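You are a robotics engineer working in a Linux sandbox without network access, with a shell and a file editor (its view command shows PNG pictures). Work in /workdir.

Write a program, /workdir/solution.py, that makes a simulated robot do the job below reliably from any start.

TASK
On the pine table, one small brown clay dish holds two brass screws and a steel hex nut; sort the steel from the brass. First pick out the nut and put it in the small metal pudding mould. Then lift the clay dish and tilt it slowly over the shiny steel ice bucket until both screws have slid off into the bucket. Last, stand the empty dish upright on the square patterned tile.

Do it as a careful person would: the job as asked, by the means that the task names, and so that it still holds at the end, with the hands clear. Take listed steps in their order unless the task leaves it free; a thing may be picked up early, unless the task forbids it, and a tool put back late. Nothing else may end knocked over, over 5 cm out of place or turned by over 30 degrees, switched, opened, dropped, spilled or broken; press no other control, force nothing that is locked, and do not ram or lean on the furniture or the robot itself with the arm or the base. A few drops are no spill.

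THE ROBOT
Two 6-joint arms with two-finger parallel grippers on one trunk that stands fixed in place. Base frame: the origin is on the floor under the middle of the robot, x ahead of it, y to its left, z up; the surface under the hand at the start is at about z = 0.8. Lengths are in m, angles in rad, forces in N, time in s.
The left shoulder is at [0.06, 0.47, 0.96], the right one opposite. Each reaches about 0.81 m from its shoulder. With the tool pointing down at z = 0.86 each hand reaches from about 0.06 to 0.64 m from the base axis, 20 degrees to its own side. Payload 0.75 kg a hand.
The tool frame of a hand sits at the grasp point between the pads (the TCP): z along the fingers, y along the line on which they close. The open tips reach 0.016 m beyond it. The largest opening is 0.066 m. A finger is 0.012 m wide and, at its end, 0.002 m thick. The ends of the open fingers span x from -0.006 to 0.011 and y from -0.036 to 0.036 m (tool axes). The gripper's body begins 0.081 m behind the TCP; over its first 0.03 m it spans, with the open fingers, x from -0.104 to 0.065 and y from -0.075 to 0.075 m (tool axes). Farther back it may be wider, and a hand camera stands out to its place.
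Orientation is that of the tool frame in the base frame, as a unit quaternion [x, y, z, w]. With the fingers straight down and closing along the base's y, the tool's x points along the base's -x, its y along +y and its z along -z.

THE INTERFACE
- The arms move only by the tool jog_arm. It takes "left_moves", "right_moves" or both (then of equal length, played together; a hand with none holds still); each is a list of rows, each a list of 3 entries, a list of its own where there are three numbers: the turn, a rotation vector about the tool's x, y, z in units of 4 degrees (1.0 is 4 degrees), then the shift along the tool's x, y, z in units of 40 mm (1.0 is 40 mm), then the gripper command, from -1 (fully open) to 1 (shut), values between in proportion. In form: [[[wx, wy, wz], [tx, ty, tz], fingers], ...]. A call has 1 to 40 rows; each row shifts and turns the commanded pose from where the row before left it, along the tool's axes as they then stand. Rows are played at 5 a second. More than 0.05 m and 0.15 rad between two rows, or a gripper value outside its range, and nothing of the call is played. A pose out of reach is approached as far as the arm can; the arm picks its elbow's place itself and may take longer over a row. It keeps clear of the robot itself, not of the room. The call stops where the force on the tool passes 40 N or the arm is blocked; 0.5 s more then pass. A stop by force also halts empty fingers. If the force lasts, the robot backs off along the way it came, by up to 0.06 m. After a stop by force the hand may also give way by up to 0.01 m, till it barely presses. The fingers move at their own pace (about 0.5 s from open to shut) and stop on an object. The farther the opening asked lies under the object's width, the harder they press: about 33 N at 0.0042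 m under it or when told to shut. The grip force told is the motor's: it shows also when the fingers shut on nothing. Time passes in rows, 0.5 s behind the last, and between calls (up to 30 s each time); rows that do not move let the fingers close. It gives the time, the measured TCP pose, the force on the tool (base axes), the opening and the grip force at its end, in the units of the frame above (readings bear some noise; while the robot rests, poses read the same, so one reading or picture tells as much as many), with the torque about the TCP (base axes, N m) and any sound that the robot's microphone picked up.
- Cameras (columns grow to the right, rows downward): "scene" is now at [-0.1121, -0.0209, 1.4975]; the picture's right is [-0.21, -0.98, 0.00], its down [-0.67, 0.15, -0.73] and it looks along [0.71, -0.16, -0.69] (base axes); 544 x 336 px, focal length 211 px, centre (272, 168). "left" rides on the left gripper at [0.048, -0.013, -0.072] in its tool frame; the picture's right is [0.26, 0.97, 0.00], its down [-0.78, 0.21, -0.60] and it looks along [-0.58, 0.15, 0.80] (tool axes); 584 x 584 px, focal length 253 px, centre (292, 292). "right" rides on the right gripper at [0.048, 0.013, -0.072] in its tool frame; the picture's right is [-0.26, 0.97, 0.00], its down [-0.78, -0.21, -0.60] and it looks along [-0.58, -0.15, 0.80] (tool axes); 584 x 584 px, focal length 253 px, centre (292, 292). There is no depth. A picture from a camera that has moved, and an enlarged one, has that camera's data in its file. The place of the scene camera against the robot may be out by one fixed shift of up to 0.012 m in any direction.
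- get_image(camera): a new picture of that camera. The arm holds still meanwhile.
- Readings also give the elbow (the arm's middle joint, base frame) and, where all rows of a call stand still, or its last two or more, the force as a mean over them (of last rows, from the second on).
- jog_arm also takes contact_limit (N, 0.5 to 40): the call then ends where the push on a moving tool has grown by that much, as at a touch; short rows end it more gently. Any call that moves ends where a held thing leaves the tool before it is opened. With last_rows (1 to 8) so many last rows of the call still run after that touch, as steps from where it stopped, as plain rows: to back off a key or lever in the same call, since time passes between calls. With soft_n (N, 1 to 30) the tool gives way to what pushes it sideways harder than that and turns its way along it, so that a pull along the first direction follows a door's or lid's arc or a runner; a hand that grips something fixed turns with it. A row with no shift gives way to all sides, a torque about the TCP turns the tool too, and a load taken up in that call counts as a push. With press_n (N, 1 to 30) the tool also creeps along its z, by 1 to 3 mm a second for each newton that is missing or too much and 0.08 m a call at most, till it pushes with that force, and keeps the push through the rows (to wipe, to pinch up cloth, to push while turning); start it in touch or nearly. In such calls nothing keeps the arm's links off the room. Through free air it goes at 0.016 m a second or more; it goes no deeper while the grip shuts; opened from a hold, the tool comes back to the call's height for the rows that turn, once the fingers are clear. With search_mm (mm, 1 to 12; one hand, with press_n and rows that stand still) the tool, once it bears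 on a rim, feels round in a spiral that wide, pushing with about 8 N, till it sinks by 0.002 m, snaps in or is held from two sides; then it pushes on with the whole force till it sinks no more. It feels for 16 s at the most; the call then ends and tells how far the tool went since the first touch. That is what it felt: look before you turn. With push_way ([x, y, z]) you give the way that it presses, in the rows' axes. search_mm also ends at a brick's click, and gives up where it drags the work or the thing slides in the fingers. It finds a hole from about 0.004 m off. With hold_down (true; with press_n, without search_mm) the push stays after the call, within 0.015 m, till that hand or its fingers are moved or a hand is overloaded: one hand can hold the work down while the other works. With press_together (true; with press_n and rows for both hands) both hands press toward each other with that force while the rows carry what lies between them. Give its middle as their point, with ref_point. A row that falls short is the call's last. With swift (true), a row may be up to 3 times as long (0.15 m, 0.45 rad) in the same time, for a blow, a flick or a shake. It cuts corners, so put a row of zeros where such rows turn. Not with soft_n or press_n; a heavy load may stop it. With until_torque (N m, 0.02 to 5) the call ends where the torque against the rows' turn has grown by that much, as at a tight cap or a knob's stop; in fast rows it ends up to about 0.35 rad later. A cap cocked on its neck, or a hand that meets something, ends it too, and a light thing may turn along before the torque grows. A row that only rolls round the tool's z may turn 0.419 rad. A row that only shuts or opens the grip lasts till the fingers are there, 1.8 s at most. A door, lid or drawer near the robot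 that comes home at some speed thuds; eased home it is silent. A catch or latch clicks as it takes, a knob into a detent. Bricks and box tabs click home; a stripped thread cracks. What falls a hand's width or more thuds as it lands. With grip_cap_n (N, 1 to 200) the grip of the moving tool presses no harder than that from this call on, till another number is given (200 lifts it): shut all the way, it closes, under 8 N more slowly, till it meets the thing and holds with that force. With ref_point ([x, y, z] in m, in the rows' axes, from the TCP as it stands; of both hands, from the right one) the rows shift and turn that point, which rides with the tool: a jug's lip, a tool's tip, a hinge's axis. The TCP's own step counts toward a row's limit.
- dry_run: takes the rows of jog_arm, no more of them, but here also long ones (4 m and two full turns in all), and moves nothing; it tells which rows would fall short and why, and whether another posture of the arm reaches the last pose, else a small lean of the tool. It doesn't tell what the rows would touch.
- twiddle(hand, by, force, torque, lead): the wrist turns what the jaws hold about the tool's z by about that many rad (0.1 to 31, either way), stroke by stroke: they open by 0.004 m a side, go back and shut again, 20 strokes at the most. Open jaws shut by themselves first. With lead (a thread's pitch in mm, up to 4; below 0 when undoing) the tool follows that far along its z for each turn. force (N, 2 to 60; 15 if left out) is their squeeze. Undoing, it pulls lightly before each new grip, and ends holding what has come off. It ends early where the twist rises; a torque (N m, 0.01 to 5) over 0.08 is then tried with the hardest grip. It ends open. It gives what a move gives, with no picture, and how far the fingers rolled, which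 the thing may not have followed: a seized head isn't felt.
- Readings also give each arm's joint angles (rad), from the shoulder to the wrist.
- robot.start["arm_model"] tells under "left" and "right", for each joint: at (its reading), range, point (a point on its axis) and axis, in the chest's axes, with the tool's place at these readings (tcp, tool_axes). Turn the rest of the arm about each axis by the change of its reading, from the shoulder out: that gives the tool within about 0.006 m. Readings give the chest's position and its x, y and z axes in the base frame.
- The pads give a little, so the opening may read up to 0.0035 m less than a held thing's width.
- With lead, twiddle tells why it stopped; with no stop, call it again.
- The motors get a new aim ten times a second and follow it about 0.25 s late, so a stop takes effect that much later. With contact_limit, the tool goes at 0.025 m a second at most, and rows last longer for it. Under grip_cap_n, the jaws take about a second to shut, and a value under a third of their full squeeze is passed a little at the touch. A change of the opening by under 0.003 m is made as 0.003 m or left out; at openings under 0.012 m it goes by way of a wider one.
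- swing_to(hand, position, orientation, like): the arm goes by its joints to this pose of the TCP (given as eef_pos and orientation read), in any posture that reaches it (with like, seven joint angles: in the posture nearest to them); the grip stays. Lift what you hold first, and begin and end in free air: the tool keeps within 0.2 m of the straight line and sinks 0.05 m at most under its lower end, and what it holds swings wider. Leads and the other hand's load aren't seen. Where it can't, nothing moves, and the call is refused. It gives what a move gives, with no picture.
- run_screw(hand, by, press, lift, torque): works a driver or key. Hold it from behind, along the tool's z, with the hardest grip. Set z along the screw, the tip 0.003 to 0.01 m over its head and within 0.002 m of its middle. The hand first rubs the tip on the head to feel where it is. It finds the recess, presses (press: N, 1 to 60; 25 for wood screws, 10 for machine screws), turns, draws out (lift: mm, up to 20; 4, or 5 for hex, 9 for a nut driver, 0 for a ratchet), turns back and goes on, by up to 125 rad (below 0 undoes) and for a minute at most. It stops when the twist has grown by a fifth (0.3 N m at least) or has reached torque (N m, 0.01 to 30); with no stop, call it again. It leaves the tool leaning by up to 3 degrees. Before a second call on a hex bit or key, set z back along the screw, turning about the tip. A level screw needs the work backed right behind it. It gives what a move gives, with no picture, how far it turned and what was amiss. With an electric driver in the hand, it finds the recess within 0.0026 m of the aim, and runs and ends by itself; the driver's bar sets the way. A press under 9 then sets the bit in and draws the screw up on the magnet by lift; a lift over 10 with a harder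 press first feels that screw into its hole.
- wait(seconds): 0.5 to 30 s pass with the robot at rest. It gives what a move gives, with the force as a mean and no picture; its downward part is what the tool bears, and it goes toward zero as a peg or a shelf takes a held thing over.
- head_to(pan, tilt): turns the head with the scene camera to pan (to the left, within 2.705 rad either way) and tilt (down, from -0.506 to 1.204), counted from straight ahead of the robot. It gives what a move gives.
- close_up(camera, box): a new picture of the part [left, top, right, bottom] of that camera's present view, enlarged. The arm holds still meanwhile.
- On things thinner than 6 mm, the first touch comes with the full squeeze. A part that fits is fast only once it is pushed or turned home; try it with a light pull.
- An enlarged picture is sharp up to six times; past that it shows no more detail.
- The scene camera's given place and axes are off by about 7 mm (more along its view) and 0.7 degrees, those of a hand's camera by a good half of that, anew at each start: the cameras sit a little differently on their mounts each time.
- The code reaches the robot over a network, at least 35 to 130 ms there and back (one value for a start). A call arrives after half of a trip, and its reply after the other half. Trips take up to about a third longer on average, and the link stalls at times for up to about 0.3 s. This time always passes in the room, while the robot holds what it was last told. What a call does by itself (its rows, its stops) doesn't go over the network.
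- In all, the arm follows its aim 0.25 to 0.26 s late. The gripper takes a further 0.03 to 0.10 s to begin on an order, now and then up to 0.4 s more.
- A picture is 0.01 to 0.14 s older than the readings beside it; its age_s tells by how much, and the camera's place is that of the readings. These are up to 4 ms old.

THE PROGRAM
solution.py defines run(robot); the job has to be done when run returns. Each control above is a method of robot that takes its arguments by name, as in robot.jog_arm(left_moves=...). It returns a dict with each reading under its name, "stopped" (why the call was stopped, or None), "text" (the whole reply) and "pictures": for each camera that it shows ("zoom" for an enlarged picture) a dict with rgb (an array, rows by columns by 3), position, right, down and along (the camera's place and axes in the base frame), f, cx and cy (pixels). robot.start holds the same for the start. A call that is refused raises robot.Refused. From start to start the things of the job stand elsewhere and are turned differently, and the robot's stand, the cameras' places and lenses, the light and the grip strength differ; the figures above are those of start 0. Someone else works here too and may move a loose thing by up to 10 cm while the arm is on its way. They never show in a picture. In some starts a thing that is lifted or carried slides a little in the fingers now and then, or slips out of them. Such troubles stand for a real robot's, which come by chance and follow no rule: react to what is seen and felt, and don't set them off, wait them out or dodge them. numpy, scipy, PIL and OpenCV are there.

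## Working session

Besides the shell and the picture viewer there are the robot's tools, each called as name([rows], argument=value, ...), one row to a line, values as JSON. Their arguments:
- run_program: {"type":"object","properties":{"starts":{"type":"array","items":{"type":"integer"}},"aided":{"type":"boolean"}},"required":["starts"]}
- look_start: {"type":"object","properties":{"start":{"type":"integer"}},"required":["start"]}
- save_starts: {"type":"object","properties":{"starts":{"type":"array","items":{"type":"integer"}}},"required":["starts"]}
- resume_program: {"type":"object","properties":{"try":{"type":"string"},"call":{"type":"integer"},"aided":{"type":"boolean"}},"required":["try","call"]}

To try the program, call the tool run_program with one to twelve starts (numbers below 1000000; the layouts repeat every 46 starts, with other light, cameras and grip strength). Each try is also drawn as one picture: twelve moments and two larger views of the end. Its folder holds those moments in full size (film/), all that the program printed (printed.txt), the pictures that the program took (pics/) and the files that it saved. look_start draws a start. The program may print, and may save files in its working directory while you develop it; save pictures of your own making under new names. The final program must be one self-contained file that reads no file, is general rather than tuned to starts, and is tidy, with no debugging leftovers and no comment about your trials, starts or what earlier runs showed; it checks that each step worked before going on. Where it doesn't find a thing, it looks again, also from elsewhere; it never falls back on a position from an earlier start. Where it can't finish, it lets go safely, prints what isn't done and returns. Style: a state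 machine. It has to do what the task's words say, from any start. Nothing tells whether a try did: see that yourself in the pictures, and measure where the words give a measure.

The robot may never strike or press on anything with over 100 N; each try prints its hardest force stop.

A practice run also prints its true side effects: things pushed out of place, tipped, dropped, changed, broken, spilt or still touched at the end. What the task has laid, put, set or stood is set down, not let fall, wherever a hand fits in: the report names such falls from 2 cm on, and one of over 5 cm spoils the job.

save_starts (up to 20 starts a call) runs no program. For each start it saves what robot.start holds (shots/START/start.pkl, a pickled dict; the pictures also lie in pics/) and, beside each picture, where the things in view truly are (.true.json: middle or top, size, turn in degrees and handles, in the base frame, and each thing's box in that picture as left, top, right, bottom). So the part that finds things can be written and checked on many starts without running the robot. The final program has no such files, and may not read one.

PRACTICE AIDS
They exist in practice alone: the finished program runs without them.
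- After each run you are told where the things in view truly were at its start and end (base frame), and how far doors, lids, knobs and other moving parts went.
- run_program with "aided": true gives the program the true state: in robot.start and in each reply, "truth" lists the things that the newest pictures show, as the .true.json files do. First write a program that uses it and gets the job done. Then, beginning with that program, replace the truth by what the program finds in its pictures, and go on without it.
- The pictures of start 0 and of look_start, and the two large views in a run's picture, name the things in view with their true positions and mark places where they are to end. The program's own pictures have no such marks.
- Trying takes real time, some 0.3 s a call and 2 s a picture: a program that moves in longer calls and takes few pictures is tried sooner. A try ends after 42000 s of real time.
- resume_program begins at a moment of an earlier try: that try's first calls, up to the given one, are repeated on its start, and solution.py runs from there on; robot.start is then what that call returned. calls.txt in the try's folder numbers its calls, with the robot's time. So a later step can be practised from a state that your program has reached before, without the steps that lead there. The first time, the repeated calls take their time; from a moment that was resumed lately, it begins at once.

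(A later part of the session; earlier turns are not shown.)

```bash
cd /workdir && ls && wc -l src/*.py dev/*.py && cat build.sh && cat src/10_head.py src/20_kin.py src/30_arm.py
```

```text
build.sh
dev
log.txt
mont.py
pics
runs
shots
solution.py
src
start0
t1.py
t10.py
t11.py
t12.py
t13.py
t14.py
t15.py
t16.py
t2.py
t3.py
t4.py
t5.py
t6.py
t7.py
t8.py
t9.py
tab.py
tab2.py
v
   45 src/10_head.py
  115 src/20_kin.py
  147 src/30_arm.py
  266 src/40_vision.py
  289 src/50_plan.py
  435 src/60_job.py
   44 dev/base.py
    4 dev/data.py
   58 dev/debug.py
   25 dev/e1.py
   21 dev/e2.py
   28 dev/e3.py
   22 dev/e4.py
   12 dev/e5.py
   46 dev/e6.py
   49 dev/e7.py
   25 dev/kin.py
   10 dev/lay.py
   11 dev/ld.py
   99 dev/vis0.py
 1751 total
#!/bin/sh
cd /workdir; cat src/*.py > solution.py; [ "$1" = final ] || cat dev/debug.py >> solution.py; cd /tmp && python -c "import sys;sys.path.insert(0,'/workdir');import solution" && wc -l /workdir/solution.py
"""Sort the steel from the brass.

The nut goes from the clay dish into the pudding mould, the screws are poured into the ice bucket,
and the dish is stood on the tile.  The scene camera finds the things, a planner picks arm and
posture, the hand cameras steer the last centimetres, and a state machine checks every step.
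"""
from dataclasses import dataclass, replace

import cv2
import numpy as np
from scipy.ndimage import gaussian_filter1d
from scipy.spatial import cKDTree
from scipy.spatial.transform import Rotation

TABLE_Z = 0.8
UP = np.array([0.0, 0.0, 1.0])
SIDES = ("left", "right")


@dataclass(frozen=True)
class Shape:
    """A thing taken as round: its greatest radius, its height and its inner radii at foot and top."""
    reach: float
    height: float
    hollow: tuple = None


SHAPES = {
    "dish": Shape(0.06, 0.033, (0.044, 0.053)),
    "mould": Shape(0.039, 0.049, (0.025, 0.036)),
    "bucket": Shape(0.078, 0.118),
    "tile": Shape(0.064, 0.008),
}
DISH_FLOOR = 0.006
NUT_WIDTH, NUT_HEIGHT = 0.017, 0.008
HELD_GAPS = {"nut": (0.006, 0.021), "dish": (0.0015, 0.0085)}  # openings that tell of a sound grip


@dataclass
class Part:
    """A small loose part: the point of the ground under it, the bearing of a face, and what lies about."""
    place: np.ndarray
    face: float
    inside: str = None
    litter: np.ndarray = ()

# ---------------------------------------------------------------- geometry and kinematics

SHOULDER = {"left": np.array([0.06, 0.47, 0.96]), "right": np.array([0.06, -0.47, 0.96])}
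UPPER_ARM, UPPER_BEND, FOREARM = np.hypot(0.3, 0.0595), np.arctan2(0.0595, 0.3), 0.3
WRIST_TO_TCP = np.array([0.0, 0.0, 0.1998])
TCP_TO_TIP = np.array([0.003, 0.0, 0.016])  # a hand's "tip" is the point midway between its finger ends
WRIST_TO_TIP = WRIST_TO_TCP + TCP_TO_TIP
FULL_GAP = 0.066


def turn(vector):
    """Rotation matrices for rotation vectors (any leading shape)."""
    vector = np.asarray(vector, float)
    return Rotation.from_rotvec(vector.reshape(-1, 3)).as_matrix().reshape(vector.shape[:-1] + (3, 3))


def turn_of(matrix):
    return Rotation.from_matrix(matrix).as_rotvec()


def swing(first, second):
    """The shortest rotations that take the first unit vectors into the second."""
    axis = np.cross(first, second)
    sine = np.maximum(length(axis), 1e-12)
    return turn(axis * (np.arctan2(sine, (first * second).sum(-1)) / sine)[..., None])


def about(axis, angle):
    """Rotation matrices about coordinate axis 0, 1 or 2."""
    angle = np.asarray(angle, float)
    matrix = np.zeros(angle.shape + (3, 3))
    i, j = (axis + 1) % 3, (axis + 2) % 3
    matrix[..., axis, axis] = 1
    matrix[..., i, i] = matrix[..., j, j] = np.cos(angle)
    matrix[..., j, i] = np.sin(angle)
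    matrix[..., i, j] = -matrix[..., j, i]
    return matrix


def apply(matrix, vector):
    return (matrix @ np.asarray(vector, float)[..., None])[..., 0]


def inverse(matrix):
    return np.swapaxes(matrix, -1, -2)


def length(vector):
    return np.linalg.norm(vector, axis=-1)


def heading(angle):
    angle = np.asarray(angle, float)
    return np.stack([np.cos(angle), np.sin(angle), np.zeros_like(angle)], -1)


def bearing(vector):
    return np.arctan2(vector[..., 1], vector[..., 0])


def at_height(point, z):
    return np.array([point[0], point[1], z])


def ring(radius, z, count=48):
    return radius * heading(np.arange(count) * 2 * np.pi / count) + z * UP


def combinations(*axes):
    """All combinations of the given values, one flat array per axis."""
    return [grid.ravel() for grid in np.meshgrid(*axes, indexing="ij")]


def degrees(first, last, step):
    return np.radians(np.arange(first, last + step / 2, step))


def elbow_of(side, q):
    return SHOULDER[side] + apply(about(2, q[..., 0]) @ about(1, q[..., 1]), [0.0595, 0.0, 0.3])


def forward(side, q):
    """Tip position and tool axes for the joint angles q."""
    forearm = about(2, q[..., 0]) @ about(1, q[..., 1] + q[..., 2])
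    axes = forearm @ about(2, q[..., 3]) @ about(1, q[..., 4]) @ about(2, q[..., 5])
    return elbow_of(side, q) + FOREARM * forearm[..., 2] + apply(axes, WRIST_TO_TIP), axes


def joints_for(side, tip, axes):
    """Joint angles (elbow up, wrist unflipped) and the distance from the shoulder to the wrist."""
    wrist = tip - apply(axes, WRIST_TO_TIP) - SHOULDER[side]
    stretch = length(wrist)
    cosine = np.clip((stretch ** 2 - UPPER_ARM ** 2 - FOREARM ** 2) / (2 * UPPER_ARM * FOREARM), -1, 1)
    bend = np.arccos(cosine)
    lean = np.arctan2(length(wrist[..., :2]), wrist[..., 2])
    lean = lean - np.arctan2(FOREARM * np.sin(bend), UPPER_ARM + FOREARM * cosine)
    waist = bearing(wrist)
    rest = inverse(about(2, waist) @ about(1, lean + bend)) @ axes
    q = [waist, lean - UPPER_BEND, bend + UPPER_BEND, np.arctan2(rest[..., 1, 2], rest[..., 0, 2]),
         np.arccos(np.clip(rest[..., 2, 2], -1, 1)), np.arctan2(rest[..., 2, 1], -rest[..., 2, 0])]
    return np.stack(q, -1), stretch


def blend(start, end, step, angle):
    """Poses on the straight way from one pose to another, the first left out."""
    rotation = turn_of(end[1] @ start[1].T)
    count = int(max(1, np.ceil(length(end[0] - start[0]) / step), np.ceil(length(rotation) / angle)))
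    return [(start[0] + (end[0] - start[0]) * t, turn(rotation * t) @ start[1])
            for t in np.arange(1, count + 1) / count]



def lifted(pose, height):
    return pose[0] + height * UP, pose[1]


# ---------------------------------------------------------------- moving an arm

class Setback(Exception):
    """A step did not work out."""


class Link:
    """The robot's controls, with the newest readings kept at hand."""

    def __init__(self, robot):
        self.robot, self.reading = robot, robot.start

    def call(self, control, **arguments):
        try:
            reply = getattr(self.robot, control)(**arguments)
        except self.robot.Refused as refusal:
            raise Setback(f"{control} was refused: {refusal}") from refusal
        if "left_eef_pos" in reply:
            self.reading = reply
        return reply


class Arm:
    """One arm, with what has been learned about its errors.

    Friction holds the joints back, so every aim is led by a learned amount.  The hand truly leans
    otherwise than it reads (lean), and it finds things a little off the scene camera's places (offset).
    """

    def __init__(self, link, side):
        self.link, self.side = link, side
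        self.lean, self.offset, self.camera_error = np.eye(3), None, None
        self.load, self.hold = None, None
        self.grip, self.aim = -1.0, self.read_pose
        self.way, self.learned = np.zeros(6), {1: np.zeros(6), -1: np.zeros(6)}

    @property
    def q(self):
        mirror = -1 if self.side == "left" else 1
        angles = np.array(self.link.reading[self.side + "_joint angles"])
        return angles[[0, 1, 3, 4, 5, 6]] * [mirror, 1, 1, mirror, 1, mirror]

    @property
    def read_pose(self):
        axes = Rotation.from_quat(self.link.reading[self.side + "_orientation"]).as_matrix()
        return np.array(self.link.reading[self.side + "_eef_pos"]) + axes @ TCP_TO_TIP, axes

    @property
    def pose(self):
        tip, axes = self.read_pose
        return tip, self.lean.T @ axes

    @property
    def gap(self):
        return self.link.reading[self.side + "_finger_gap"]

    def joints(self, pose):
        return joints_for(self.side, pose[0], self.lean @ pose[1])

    def pose_at(self, q):
        tip, axes = forward(self.side, q)
        return tip, self.lean.T @ axes

    def lead(self, q):
        rising = np.array([0.002, 0.006, 0.004, 0.003, 0.004, 0.002]) + self.learned[1]
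        falling = self.learned[-1] - [0.003, 0.017 + 0.026 * max(q[1], 0), 0.008, 0.003, 0.004, 0.002]
        return np.where(self.way > 0, rising, np.where(self.way < 0, falling, 0.0))

    def rows_to(self, pose):
        """The rows of jog_arm that take the aim to this pose."""
        rows = []
        for tip, axes in blend(self.aim, pose, 0.045, 0.14):
            shift = self.aim[1].T @ (tip - self.aim[0] - (axes - self.aim[1]) @ TCP_TO_TIP)
            rows.append([(turn_of(self.aim[1].T @ axes) / np.radians(4)).tolist(), (shift / 0.04).tolist(), self.grip])
            self.aim = tip, axes
        return rows

    def play(self, rows, rests=1):
        """Plays the rows and rests a moment; False where the robot stopped them."""
        rows = rows + [[[0.0] * 3, [0.0] * 3, self.grip]] * rests
        for first in range(0, len(rows), 40):
            stopped = self.link.call("jog_arm", **{self.side + "_moves": rows[first:first + 40]})["stopped"]
            if stopped:
                self.aim, self.way = self.read_pose, np.zeros(6)
            if self.load and self.gap < HELD_GAPS[self.load][0]:
                raise Setback(f"the {self.load} slipped from the fingers")
            if stopped:
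                return False
        return True

    def drive(self, goals, learn=True):
        """Takes the joints through these angles, one row each."""
        expected, driven, rows = self.q, np.zeros(6, bool), []
        held = joints_for(self.side, *self.aim)[0]
        for goal in goals:
            step = goal - expected
            moving = (np.abs(step) > 0.002) | (step * self.way > 0.0003)
            self.way = np.where(moving, np.sign(step), self.way)
            expected = np.where(moving, goal, expected)
            driven |= moving
            rows += self.rows_to(forward(self.side, np.where(driven, expected + self.lead(expected), held)))
        if not self.play(rows):
            return False
        if learn:
            miss = np.clip(expected - self.q, -0.012, 0.012) * driven
            for way in (1, -1):
                self.learned[way] = np.clip(self.learned[way] + miss * np.where(self.way == way, 0.7, 0.3), -0.02, 0.02)
        return True

    def follow(self, path, learn=True):
        """Drives along a path.  Friction alone can trip the force stop, so a stop is tried again."""
        for _ in range(4):
            if self.drive(path, learn):
                return
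            path = path[np.argmin(length(path - self.q)):]
            path = np.vstack([self.q + (path[0] - self.q) * np.array([[0.33], [0.67]]), path])
        raise Setback(f"the {self.side} arm is blocked")

    def glide(self, pose, step=0.008, learn=True):
        """Goes straight to a pose near by."""
        self.follow(np.array([self.joints(stage)[0] for stage in blend(self.pose, pose, step, 0.06)]), learn)

    def settle(self, pose, within):
        """Trims the tip's place in free air, sparing the shoulder, whose friction is by far the greatest."""
        for _ in range(4):
            miss = pose[0] - self.pose[0]
            if length(miss * [1, 1, 0.5]) < within:
                return
            q = self.q
            tip, axes = self.pose_at(q)
            tips, turned = self.pose_at(q + 1e-4 * np.eye(6))
            slopes = np.vstack([(tips - tip).T, 0.03 * turn_of(turned @ axes.T).T]) / 1e-4
            wanted = np.r_[miss, 0.03 * turn_of(pose[1] @ axes.T)]
            if length(miss) < 0.006:
                slopes[:, 1] = 0
            self.drive([q + np.linalg.solve(slopes.T @ slopes + 1e-4 * np.eye(6), slopes.T @ wanted)])

    def ease(self):
        """Stops pressing: the aim comes back to where the hand is."""
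        self.way = np.zeros(6)
        self.play(self.rows_to(forward(self.side, self.q - [0, 0.004, 0, 0, 0, 0])))

    def set_gap(self, gap):
        self.grip = float(np.clip(1 - 2 * gap / FULL_GAP, -1, 1))
        self.play([], rests=4)
```

```bash
cd /workdir && cat src/40_vision.py
```

```text
# ---------------------------------------------------------------- seeing

LEAST_SCORE = {"dish": 0.6, "mould": 0.65, "bucket": 0.6, "tile": 0.45}


def ramp(value, low, high):
    return np.clip((value - low) / (high - low), 0, 1).astype(np.float32)


class View:
    """A picture with its camera, its colour measures and a mask of what the robot does not hide."""

    def __init__(self, picture):
        self.eye, self.focal = np.array(picture["position"], float), picture["f"]
        self.middle = np.array([picture["cx"], picture["cy"]]) - 0.5
        left, _, right = np.linalg.svd(np.array([picture["right"], picture["down"], picture["along"]]))
        self.axes = left @ right
        logs = np.log(cv2.GaussianBlur(picture["rgb"].astype(np.float32), (0, 0), 0.7) + 6)
        red, green, blue = np.moveaxis(logs, -1, 0)
        redness, self.yellow = red - green, green - blue
        wood = (redness > 0.05) & (redness < 0.4) & (self.yellow > 0.22) & (self.yellow < 0.65) & (green > 4.4)
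        wood_red, wood_light = (np.median(redness[wood]), np.median(green[wood])) if wood.any() else (0.26, 5.1)
        self.light = green - np.float32(wood_light)
        self.clay = ramp(redness - wood_red, 0.04, 0.24)
        self.grey = 1 - ramp(np.hypot(redness - 0.03, self.yellow - 0.02), 0.12, 0.36)
        self.white = self.grey * ramp(self.light, -0.45, -0.05)
        self.blue = ramp(blue - red, 0.0, 0.25)
        self.brass = np.minimum(self.yellow - 1.3 * redness, self.yellow - 0.45)
        self.seen = np.ones(green.shape, np.float32)
        self.tip, self.lean = None, np.eye(3)

    def straighten(self, lean):
        """Turns a hand camera about the hand's tip, so that what seemed to lean like this stands upright."""
        self.eye, self.axes, self.lean = self.tip + (self.eye - self.tip) @ lean, self.axes @ lean, self.lean @ lean

    def project(self, points):
        local = (points - self.eye) @ self.axes.T
        return np.clip(self.middle + self.focal * local[..., :2] / np.maximum(local[..., 2:], 0.004), -4000, 4000)

    def sample(self, image, pixels):
        """The image's values at these pixels, zero outside it."""
        flat = pixels.reshape(-1, 2).astype(np.float32)
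        padded = np.pad(flat, ((0, -len(flat) % 1024), (0, 0))).reshape(-1, 1024, 2)
        return cv2.remap(image, padded, None, cv2.INTER_LINEAR).ravel()[:len(flat)].reshape(pixels.shape[:-1])

    def mean(self, image, pixels):
        """The mean over the visible pixels of each row, and the share of them that is visible."""
        weight = self.sample(self.seen, pixels)
        return (self.sample(image, pixels) * weight).sum(-1) / (weight.sum(-1) + 1e-3), weight.mean(-1)

    def hide_balls(self, centres, radii):
        for pixel, radius in zip(self.project(centres), self.focal * radii / length(centres - self.eye)):
            cv2.circle(self.seen, tuple(pixel.astype(int).tolist()), int(1.1 * radius), 0, -1)

    def hide(self, points):
        cv2.fillConvexPoly(self.seen, cv2.convexHull(self.project(points).astype(np.int32)), 0)


def outline(view, points):
    """Stations on the outline of a convex body: the two points that each lies between, its share, its normal."""
    pixels = view.project(points)
    first = cv2.convexHull(pixels.astype(np.float32), returnPoints=False).ravel()
    second = np.roll(first, -1)
    sides = pixels[second] - pixels[first]
    ends = np.r_[0, np.cumsum(np.minimum(length(sides), 300) + 1e-6)]
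    along = np.linspace(0, ends[-1], int(np.clip(ends[-1] / 5, 24, 300)), endpoint=False)
    side = np.searchsorted(ends, along, "right") - 1
    normals = sides[side] @ [[0, -1], [1, 0]] / (length(sides[side])[:, None] + 1e-9)
    return first[side], second[side], ((along - ends[side]) / np.diff(ends)[side])[:, None], normals


def find_edges(view, image, pixels, normals, span):
    """Where the image falls most steeply along each normal, whether it does, and whether that place is in view."""
    steps = np.arange(-span - 3, span + 3.01, 0.5)
    probes = pixels[:, None] + steps[:, None] * normals[:, None]
    visible = cv2.erode((view.sample(view.seen, probes) > 0.99).astype(np.uint8), np.ones((1, 11), np.uint8)) > 0
    fall = (-2 * gaussian_filter1d(view.sample(image, probes), 2.0, order=1) * visible)[:, 6:-6]
    steps = steps[6:-6]
    best = np.clip(np.argmax(fall * np.exp(-0.5 * (steps / span) ** 2), 1), 1, len(steps) - 2)
    before, peak, after = (fall[np.arange(len(best)), best + shift] for shift in (-1, 0, 1))
    found = (peak > 0.04) & (before > 0) & (after > 0) & (before + after < 2 * peak)
    offset = steps[best] + 0.25 * np.clip((before - after) / np.minimum(before - 2 * peak + after, -1e-9), -2, 2)
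    return pixels + offset[:, None] * normals, found, visible[:, visible.shape[1] // 2]


def fit_outlines(view, bodies, images, start, spread, spans):
    """Moves a model till the outlines of bodies(state) lie on edges of the images.

    Returns the state and the share of the first body's visible outline that then lies on an edge.
    """
    state, spread = np.array(start, float), np.array(spread)
    for span in spans:
        matches, visible = [], []
        for points, image in zip(bodies(state), images):
            first, second, share, normals = outline(view, points)
            pixels = view.project(points[first] * (1 - share) + points[second] * share)
            edges, found, in_view = find_edges(view, image, pixels, normals, span)
            matches.append((first[found], second[found], share[found], normals[found], edges[found]))
            visible.append(in_view.sum())

        def misses(trial):
            return np.concatenate([((view.project(points[i] * (1 - w) + points[j] * w) - edges) * normals).sum(1)
                                   for points, (i, j, w, normals, edges) in zip(bodies(trial), matches)])

        for _ in range(4):
            miss = misses(state)
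            slopes = np.stack([(misses(state + 1e-3 * step) - miss) / 1e-3 for step in np.diag(spread)], 1)
            weights = 0.25 / (1 + (miss / max(1.0, span / 3)) ** 2) ** 2
            state -= spread * np.linalg.solve(slopes.T @ (slopes * weights[:, None]) + np.eye(len(state)),
                                              slopes.T @ (weights * miss) + (state - start) / spread)
    tolerance = max(2.0, 0.001 * view.focal / length(bodies(state)[0] - view.eye).mean())
    return state, (np.abs(misses(state)[:len(matches[0][0])]) < tolerance).sum() / max(visible[0], 16)


def likeness(view, body, image, places):
    """How well the body's silhouette, at each place, is filled and not exceeded by the image."""
    pixels = view.project(places[:, None] + body)
    directions = ring(1.0, 0.0, 16)[:, :2]
    border = np.take_along_axis(pixels, np.argmax(pixels @ directions.T, 1)[..., None], 1)
    centre = border.mean(1, keepdims=True)
    inside, inside_seen = view.mean(image, np.hstack([centre + (border - centre) * k for k in (0.3, 0.65, 0.88)]))
    outside, outside_seen = view.mean(image, np.hstack([centre + (border - centre) * k for k in (1.12, 1.25)]))
    return (inside - outside) * ramp(np.minimum(inside_seen, outside_seen), 0.1, 0.35)


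def places_round(centre, radius, step, heights=(0.0,)):
    offsets = np.stack(combinations(*[np.arange(-radius, radius + step / 2, step)] * 2, heights), -1)
    return centre + offsets[length(offsets[:, :2]) <= radius]


def silhouette(kind, count=48):
    """Points whose hull is what shows of a thing in its telling colour."""
    rings = {"dish": [(0.0512, 0.0), (0.0602, 0.0285), (0.0575, 0.033)], "mould": [(0.0375, 0.049)],
             "bucket": [(0.0625, 0.118)], "tile": [(0.046, 0.008)]}[kind]
    return np.vstack([ring(radius, z, count) for radius, z in rings])


def telling_image(view, kind):
    return {"dish": view.clay, "tile": np.maximum(view.white, view.blue)}.get(kind, view.grey)


def score(view, kind, places):
    """How much the picture looks as if a thing of this kind stood at each place (at best about 1)."""
    def around(image, radii):
        spots = np.vstack([ring(radius, SHAPES[kind].height, 12) for radius in radii])
        return view.mean(image, view.project(places[:, None] + spots))[0]

    value = likeness(view, silhouette(kind, 16), telling_image(view, kind), places)
    if kind == "tile":
        value *= ramp(around(view.blue, [0.011, 0.015]), 0.0, 0.3) * ramp(around(view.white, [0.028, 0.034]), 0.2, 0.6)
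    if kind == "mould":
        value *= 1 - ramp(around(view.blue, [0.011, 0.015]), 0.15, 0.6)
    if kind == "bucket":
        value *= ramp(around(ramp(view.light, -0.4, -0.9), [0.015, 0.03, 0.04]), 0.0, 0.3)
    return value


def locate(view, kind, places):
    """Where among these places a thing of this kind stands, or None.  A hand's view is straightened by it."""
    scores = score(view, kind, places)
    place, near = places[np.argmax(scores)], view.tip is not None
    if scores.max() < LEAST_SCORE[kind]:
        return None
    if kind == "tile":
        return places[scores > 0.85 * scores.max()].mean(0)
    bodies, images = [silhouette(kind)], [telling_image(view, kind)]
    if near and kind == "dish":
        bodies, images = bodies + [ring(0.046, DISH_FLOOR)], images + [-view.yellow]
    spread = [0.02, 0.02, *([0.01, 0.05, 0.05] if near else [1e-5] * 3), 1e-5]
    state, share = fit_outlines(view, lambda s: [s[:3] + body @ turn(s[3:]).T for body in bodies], images,
                                np.r_[place, 0, 0, 0], spread, (24, 16, 10, 6, 4, 3) if near else (6, 4, 3))
    view.note = (scores.max(), share)
    if share < 0.5:
        return None
    if not near:
        return state[:3]
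    view.straighten(turn(state[3:]))
    return view.tip + (state[:3] - view.tip) @ turn(state[3:])


def finger_body(gap, sign, backs, pad=0.0):
    """Corners of a stretch of one finger, from the tip in tool axes."""
    back, front, outer = combinations(backs, [0, 1], [0, 1])
    x = np.where(front, 0.006 + 0.2 * back + pad, -0.004 - 0.34 * back - pad)
    y = gap / 2 + np.where(outer, 0.0015 + 0.44 * back + pad, 0.093 * back - pad)
    return np.stack([x, sign * y, pad - back], -1)


def camera_error(view, pose, gap):
    """By how much, in tool axes, the fingers show shifted in their own camera; None if they can't be made out."""
    tip, axes = pose
    dark = 1 - np.exp(view.light / 2)
    shifts = places_round(np.zeros(3), 0.014, 0.001)
    ends = [finger_body(gap, sign, [0, 0.02]) @ axes.T for sign in (-1, 1)]
    shift = shifts[np.argmax(sum(likeness(view, end, dark, tip + shifts @ axes.T) for end in ends))]
    view.seen[:] = 0
    for end in ends:
        centre = view.project(tip + axes @ shift + end[:4].mean(0))
        cv2.circle(view.seen, tuple(centre.astype(int).tolist()), int(0.28 * view.focal), 1, -1)
    fingers = [finger_body(gap, sign, [0, 0.04]) for sign in (-1, 1)]
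    shift, share = fit_outlines(view, lambda s: [tip + (finger + s) @ axes.T for finger in fingers], [dark] * 2,
                                shift, [0.005] * 3, (10, 6, 4, 3))
    view.note = share
    return shift if share > 0.6 else None


def flatten(view, image, centre, radius, step):
    """The image as it lies on the level plane through this centre, and the places of its cells."""
    offsets = np.arange(-radius, radius + step / 2, step)
    places = centre + np.stack([*np.meshgrid(offsets, offsets, indexing="ij"), np.zeros((len(offsets),) * 2)], -1)
    return view.sample(image * view.seen, view.project(places)), places


def hexagon(angle):
    return NUT_WIDTH / np.sqrt(3) * heading(angle + degrees(30, 330, 60))


def find_nut(view, ground, radius):
    """The nut lying flat near this point of the ground: the point under it and the bearing of a face, or None."""
    step = 0.0007
    flat, places = flatten(view, view.white, ground + NUT_HEIGHT * UP, radius + 0.014, step)
    x, y = np.meshgrid(*[np.arange(-20, 21) * step] * 2, indexing="ij")
    angles, scores = degrees(0, 55, 5), []
    for angle in angles:
        across = np.abs(np.stack([x, y, 0 * x], -1) @ heading(angle + degrees(0, 120, 60)).T).max(-1)
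        face, rim, hole = (across < 0.008) & (across > 0.005), (across > 0.0092) & (across < 0.012), across < 0.003
        pattern = face / face.sum() - rim / rim.sum() - 0.5 * hole / hole.sum()
        scores.append(cv2.filter2D(flat, -1, pattern.astype(np.float32), borderType=cv2.BORDER_CONSTANT))
    best = np.unravel_index(np.argmax(scores), np.shape(scores))
    view.note = np.max(scores),
    if np.max(scores) < 0.3:
        return None
    state, share = fit_outlines(view, lambda s: [s[:3] + hexagon(s[3])], [view.white],
                                np.r_[places[best[1:]], angles[best[0]]], [0.003, 0.003, 1e-5, 0.2], (4, 3))
    view.note = np.max(scores), share
    return state[:3] - NUT_HEIGHT * UP, state[3]


def find_brass(view, dish):
    """Points, a millimetre apart, that brass covers in the dish."""
    flat, places = flatten(view, view.brass + 2, dish + (DISH_FLOOR + 0.003) * UP, 0.048, 0.001)
    inside = (length((places - dish)[..., :2]) < 0.048) & (flat > 0.5)
    if not inside.any():
        return np.zeros((0, 3))
    brass = inside & (flat > max(np.percentile(flat[inside], 88) + 0.1, 2.0))
    labels = cv2.connectedComponents(cv2.dilate(brass.astype(np.uint8), np.ones((2, 2), np.uint8)))[1] * brass
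    return places[brass & (np.bincount(labels.ravel())[labels] >= 12)]


def bareness(view, spots, radius, things):
    """The share of plain table round each spot; where the dish stood in this view counts as table."""
    offsets = np.vstack([ring(radius * k, 0.0, 16) for k in (0.3, 0.65, 1.0)])
    covered = view.sample(np.maximum.reduce([view.grey, view.clay, view.blue]), view.project(spots[:, None] + offsets))
    return 1 - (covered * (length(spots[:, None] + offsets - things["dish"]) > 0.095)).mean(1)


def hand_view(picture, pose, gap, error, lean):
    view = View(picture)
    view.tip, view.eye = pose[0], view.eye - pose[1] @ error
    for sign in (-1, 1):
        view.hide(pose[0] + finger_body(gap, sign, [0, 0.065], 0.0012) @ pose[1].T)
        view.hide(pose[0] + finger_body(gap, sign, [0.055, 0.08], 0.002) @ pose[1].T)
    view.straighten(lean)
    return view
```

```bash
cd /workdir && cat src/50_plan.py
```

```text
# ---------------------------------------------------------------- planning

JOINT_LOW = np.array([-2.6, -1.7, 0.1, -2.8, 0.3, -2.7])
JOINT_HIGH = np.array([2.6, 1.17, 3.0, 2.8, 2.1, 2.7])
LONGEST_STRETCH = 0.592
NUT_GAP, RIM_GAP = 0.027, 0.026
WALL_LEAN = np.radians(14)
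YAWS = degrees(0, 350, 10)
TILTS = degrees(0, 120, 15)
RELAY_COST = 4.0


@dataclass
class Choice:
    """A way to do one step; an infinite cost says that there is none."""
    cost: float
    arm: Arm = None
    pose: tuple = None
    details: tuple = None


def cheapest(choices):
    return min(choices, key=lambda choice: choice.cost, default=Choice(np.inf))


def without(things, *kinds):
    return {kind: place for kind, place in things.items() if kind not in kinds}


def excess(value, free, scale):
    return (np.maximum(value - free, 0) / scale) ** 2


def finger_points(gap, backs):
    """The outer corners of both fingers at these distances behind the tip, in tool axes."""
    back, front, sign = combinations(backs, [0, 1], [-1, 1])
    x = np.where(front, 0.006 + 0.2 * back, -0.004 - 0.34 * back)
    return np.stack([x, sign * (gap / 2 + 0.0015 + 0.43 * back), -back], -1)


def body_balls(arm, q, gap, hold=None):
    """Centres and radii of balls that stand for hand, forearm and a held dish."""
    fingers = finger_points(gap, [0.0, 0.006, 0.013, 0.022, 0.033, 0.047, 0.065])
    balls = [[*point, 0.0] for point in fingers]
    balls += [[x, y, -0.11, 0.018] for x in (-0.02, 0.012) for y in (-0.06, -0.02, 0.02, 0.06)]
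    balls += [[0.05, 0, -0.102, 0.025], [-0.06, 0, -0.125, 0.03], [-0.09, 0, -0.125, 0.03], [0, 0, -0.16, 0.04]]
    if hold is not None:
        shell = np.vstack([ring(0.012, 0.0, 3), ring(0.03, 0.0, 8), ring(0.051, 0.0, 12), ring(0.06, 0.03, 16)])
        balls += [[*point, 0.0] for point in (shell - hold[0]) @ hold[1]]
    balls = np.array(balls)
    tip, axes = arm.pose_at(q)
    wrist = tip - apply(axes, WRIST_TO_TIP)
    forearm = wrist[..., None, :] + np.linspace(0, 1, 6)[:, None] * (elbow_of(arm.side, q) - wrist)[..., None, :]
    centres = np.concatenate([tip[..., None, :] + balls[:, :3] @ inverse(axes), forearm], -2)
    return centres, np.r_[balls[:, 3], np.full(6, 0.04)]


def clearance(balls, things):
    """The least room between the balls and the things, which are round and may be hollow."""
    centres, radii = balls
    least = np.full(centres.shape[:-2], 1.0)
    for kind, place in things.items():
        shape, offset = SHAPES[kind], centres - place
        r, z = length(offset[..., :2]), offset[..., 2]
        room = np.hypot(np.maximum(r - shape.reach, 0), np.maximum(z - shape.height, 0))
        room += np.minimum(np.maximum(r - shape.reach, z - shape.height), 0)
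        if shape.hollow:
            room = np.maximum(room, np.interp(z, [0, shape.height], shape.hollow) - r)
        least = np.minimum(least, (room - radii).min(-1))
    return least


def posture_cost(q, stretch):
    cost = excess(stretch, 0.53, 0.035) + excess(stretch, 0.575, 0.007)
    cost += excess(-q[..., 4], -0.65, 0.3) + excess(q[..., 4], 1.9, 0.3) + excess(np.abs(q[..., 5]), 1.2, 1.5)
    folded = (np.abs(q[..., 5]) > 2.0) & (q[..., 4] > 1.3)
    barred = (stretch > LONGEST_STRETCH) | (q < JOINT_LOW).any(-1) | (q > JOINT_HIGH).any(-1) | folded
    return np.where(barred, np.inf, cost)


def pose_cost(arm, pose, gap, things, margin=0.008):
    """How awkward these poses are for the arm, and how near they bring it to the things and the table."""
    q, stretch = arm.joints(pose)
    cost = posture_cost(q, stretch)
    able = np.isfinite(cost)
    centres, radii = body_balls(arm, q[able], gap)
    headroom = (centres[..., radii > 0, 2] - radii[radii > 0]).min(-1) - TABLE_Z
    room = np.minimum(clearance((centres, radii), things), headroom)
    cost[able] += np.where(room < margin, np.inf, excess(-room, -0.03, 0.015))
    return cost


def litter_room(pose, points, litter):
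    """The least level distance from these tool points to small loose things."""
    if not len(litter):
        return np.full(pose[0].shape[:-1], 1.0)
    placed = pose[0][..., None, :] + points @ inverse(pose[1])
    return cKDTree(litter[:, :2]).query(placed[..., :2])[0].min(-1)


def pitched(yaw, pitch):
    """Tool axes with the fingers down and closing across the yaw, the wrist leaning back by the pitch."""
    return about(2, yaw) @ about(1, np.pi - pitch)


def best_pose(arm, cost, pose, *details):
    best = np.unravel_index(np.argmin(cost), cost.shape)
    return Choice(cost[best], arm, (pose[0][best], pose[1][best]), tuple(detail[best] for detail in details))


def pinch(arm, part, things, like=None, shunned=()):
    """A grip on a small part, with the finger ends on the ground beside it."""
    yaw, pitch, ahead, aside = combinations(degrees(0, 354, 6), degrees(-20, 45, 5), [0, 0.002, 0.004], [-0.002, 0, 0.002])
    skew = (yaw + np.pi / 6) % (np.pi / 3) - np.pi / 6
    yaw = yaw + part.face + np.pi / 2
    axes = pitched(yaw, pitch)
    tip = part.place + ahead[:, None] * heading(yaw) + aside[:, None] * axes[..., 1]
    tip = tip + 0.005 * np.abs(np.sin(pitch))[:, None] * UP
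    cost = pose_cost(arm, (tip, axes), NUT_GAP, without(things, part.inside)) + (pitch / 0.5) ** 2 + (skew / 0.4) ** 2
    cost += 100 * np.abs(aside) + ((ahead - 0.003 * np.sin(pitch)) / 0.003) ** 2
    if part.inside:
        room = clearance(body_balls(arm, arm.joints((tip, axes))[0], NUT_GAP), {part.inside: things[part.inside]})
        cost += np.where(room < 0.001, np.inf, excess(-room, -0.008, 0.004))
    sweep = np.vstack([finger_points(gap, [0.0, 0.004]) for gap in (NUT_GAP - 0.007, NUT_GAP)])
    cost += excess(-litter_room((tip, axes), np.vstack([sweep, sweep * [0, 1, 1]]), part.litter), -0.005, 0.002)
    if like is not None:
        cost += length(turn_of(axes @ like.T)) ** 2
    for failed in shunned:
        cost += 3 * np.exp(-(length(turn_of(axes @ failed.T)) / 0.3) ** 2)
    return best_pose(arm, cost, (tip, axes))


def drop_in(arm, things):
    """A pose in the mould from which the nut comes down gently."""
    yaw, pitch, height, shift = combinations(YAWS, degrees(0, 30, 5), [0.008, 0.012, 0.016], [0, 0.005, 0.01, 0.015])
    pose = things["mould"] + height[:, None] * UP + shift[:, None] * heading(yaw), pitched(yaw, pitch)
    cost = pose_cost(arm, pose, 0.022, without(things, "mould")) + (pitch / 0.5) ** 2 + (height / 0.012) ** 2
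    room = clearance(body_balls(arm, arm.joints(pose)[0], 0.022), {"mould": things["mould"]})
    cost += np.where(room < 0.003, np.inf, excess(-room, -0.007, 0.003))
    return best_pose(arm, cost, pose)


def rim_holds(arm):
    """Tool poses in the dish's frame that pinch its wall, and how much each is disliked."""
    pitch, flip = combinations(degrees(-30, 30, 7.5), [1, -1])
    wall = about(1, WALL_LEAN)
    axes = wall @ about(0, pitch) @ pitched(flip * np.pi / 2, 0.0)
    tip = np.array([0.0537, 0.0, 0.023]) + axes[..., 2] * (0.0105 / np.cos(pitch))[:, None]
    in_view = (axes[:, 0, 1] < 0) == (arm.side == "left")
    return (tip, axes), (pitch / 0.35) ** 2 + np.where(in_view, 0.0, 1.0)


def holding(hold, place, frame):
    """The tool pose that has a dish, held in this way, at this place and in these axes."""
    return place + apply(frame, hold[0]), frame @ hold[1]


def facing(tip, axes):
    """A hold on the dish, turned about the dish's axis so that the grip lies on its x axis."""
    back = about(2, -bearing(tip))
    return back @ tip, back @ axes


def stand_costs(arm, holds, place, things, litter=()):
    """Costs and poses, by hold and yaw, for a hand that holds a thing standing at this place."""
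    pose = holding((holds[0][..., None, :], holds[1][..., None, :, :]), place, about(2, YAWS))
    tips = np.vstack([finger_points(RIM_GAP, [0.0, 0.006]), [[0, 0, 0]]])
    return pose_cost(arm, pose, RIM_GAP, things) + excess(-litter_room(pose, tips, litter), -0.006, 0.004), pose


def rim_grip(arm, things, litter, onward, like=None):
    """A grip on the dish's wall; onward tells for each hold what the rest of the way would cost."""
    holds, dislike = rim_holds(arm)
    cost, pose = stand_costs(arm, holds, things["dish"], without(things, "dish"), litter)
    cost = cost + (dislike + onward)[:, None]
    if like is not None:
        cost += length(turn_of((pose[1] @ like.T).reshape(-1, 3, 3))).reshape(cost.shape) ** 2
    return best_pose(arm, cost, pose)


def onward_costs(arm, goal, things):
    """For each hold on the rim, the cost of pouring into the bucket or of standing the dish on the tile."""
    holds = rim_holds(arm)[0]
    if goal == "bucket":
        return np.array([pour(arm, hold, things).cost for hold in zip(*holds)])
    return stand_costs(arm, holds, on_tile(things), without(things, "dish", "tile"))[0].min(1)


def on_tile(things):
    return things["tile"] + SHAPES["tile"].height * UP


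def relay_spots(things, radius, front, arms, origin):
    """Places on the table for a hand-over, the most promising first."""
    x, y = combinations(np.arange(front + radius, 0.66, 0.015), np.arange(-0.3, 0.31, 0.015))
    spots = np.stack([x, y, np.full_like(x, TABLE_Z)], -1)
    room = np.min([length((spots - at)[:, :2]) - SHAPES[kind].reach - radius for kind, at in things.items()], 0)
    cost = excess(-room, -0.06, 0.025) + length(spots - origin)
    for arm in arms:
        cost += excess(length((spots - SHOULDER[arm.side])[:, :2]), 0.58, 0.04)
    order = np.argsort(cost)
    return spots[order[room[order] > 0.015]]


def pour_poses(arm, hold, bucket, lip, way, slack, tilt):
    """Tool poses that tip the dish towards the bearing `way` over the spot of its rim at the angle `lip`."""
    lip, way, slack, tilt = np.broadcast_arrays(lip, way, slack, tilt)
    frame = about(2, way) @ about(1, tilt) @ about(2, -lip)
    edge = bucket + (SHAPES["bucket"].height + 0.02) * UP - 0.012 * heading(way)
    edge = edge + np.maximum(0.033 * np.cos(tilt) - 0.006 * np.sin(tilt), 0)[..., None] * UP
    edge = edge + 0.008 * np.maximum(np.cos(tilt), 0)[..., None] * UP
    early = np.clip(1 - tilt / np.radians(65), 0, 1)
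    edge = edge + (slack * early)[..., None] * heading(bearing(SHOULDER[arm.side] - bucket))
    return holding(hold, edge - apply(frame, 0.057 * heading(lip) + 0.033 * UP), frame)


def pour(arm, hold, things):
    lip, way, slack = combinations(degrees(110, 250, 17.5), degrees(0, 345, 15), [0.0, 0.035, 0.07])
    pose = pour_poses(arm, hold, things["bucket"], lip[:, None], way[:, None], slack[:, None], TILTS)
    q, stretch = arm.joints(pose)
    able = np.isfinite(posture_cost(q, stretch)).all(1) & (np.abs(np.diff(q, axis=1)).max((1, 2)) < 0.7)
    cost = np.full(len(lip), np.inf)
    cost[able] = pose_cost(arm, (pose[0][able], pose[1][able]), 0.005, without(things, "dish"), 0.012).max(1)
    cost += ((lip - np.pi) / 1.5) ** 2 + (slack / 0.1) ** 2
    return best_pose(arm, cost, (pose[0][:, 0], pose[1][:, 0]), lip, way, slack)


def raised(arm, q, height):
    """The posture with the wrist brought up to this height, drawn in where the arm is too short."""
    tip, axes = forward(arm.side, q)
    wrist = tip - apply(axes, WRIST_TO_TIP) - SHOULDER[arm.side]
    longest = max(length(wrist), 0.56)
    wrist[2] += max(height - tip[2], 0)
    wrist[:2] *= min(1, np.sqrt(max(longest ** 2 - wrist[2] ** 2, 0.01)) / length(wrist[:2]))
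    return joints_for(arm.side, SHOULDER[arm.side] + wrist + apply(axes, WRIST_TO_TIP), axes)[0]


def leg(arm, start, end, step, hold):
    """Postures from one to another; a held dish is kept as level as it is at the two ends."""
    tips, axes = forward(arm.side, np.array([start, end]))
    count = int(1.2 * max(length(tips[1] - tips[0]) / step, np.abs(end - start).max() / (4 * step))) + 1
    share = np.arange(1, count + 1)[:, None] / count
    share = (share + (1 - np.cos(np.pi * share)) / 2) / 2
    q = start + (end - start) * share
    if hold is None:
        return q
    normals = axes @ hold[1][2]
    tip, axes = forward(arm.side, q)
    wanted = normals[0] + (normals[1] - normals[0]) * share
    righted = swing(axes @ hold[1][2], wanted / length(wanted)[:, None]) @ axes
    return joints_for(arm.side, tip + apply(righted - axes, WRIST_TO_TIP), righted)[0]


def route(arm, goal, things):
    """Postures that lead to the goal pose: straight if that is clear, else over the top."""
    start, end, gap = arm.q, arm.joints(goal)[0], arm.gap
    hold = arm.hold if arm.load == "dish" else None
    step = 0.035 if hold is None else 0.02
    room = min(0.025, clearance(body_balls(arm, np.array([start, end]), gap, hold), things).min() - 0.002)
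    heights = forward(arm.side, np.array([start, end]))[0][:, 2]
    for height in [0.0, *np.arange(heights.min() + 0.02, 1.12, 0.02)]:
        stops = [start, raised(arm, start, height), raised(arm, end, height), end]
        legs = [leg(arm, a, b, step, hold) for a, b in zip(stops, stops[1:]) if np.abs(b - a).max() > 0.001]
        path = np.vstack([start, *legs])
        centres, radii = body_balls(arm, path, gap, hold)
        lowest = (centres[..., 2] - radii).min(-1)
        smooth = np.abs(np.diff(path, axis=0)).max(initial=0) < 0.4 and np.abs(path[:, 5]).max() < 2.95
        above = lowest.min() > min(lowest[0], lowest[-1], TABLE_Z + 0.04) - 0.003
        if smooth and above and clearance((centres, radii), things).min() > room:
            return path
    raise Setback(f"there is no clear way for the {arm.side} arm")


def stand_off(arm, target, axes, things):
    """A pose well clear of everything, from which the hand's camera sees the target."""
    for rise in np.arange(0, 0.11, 0.02):
        pose = target - 0.11 * axes[:, 2] + rise * UP, axes
        q, stretch = arm.joints(pose)
        if clearance(body_balls(arm, q, NUT_GAP), things) > 0.03:
            break
    return within_reach(arm, pose)


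def within_reach(arm, pose):
    """The pose, drawn in towards the shoulder if it would stretch the arm too far."""
    wrist = (pose[0] - arm.lean @ pose[1] @ WRIST_TO_TIP - SHOULDER[arm.side]) * [1, 1, 0]
    return pose[0] - wrist / length(wrist) * 1.15 * max(arm.joints(pose)[1] - 0.57, 0), pose[1]
```

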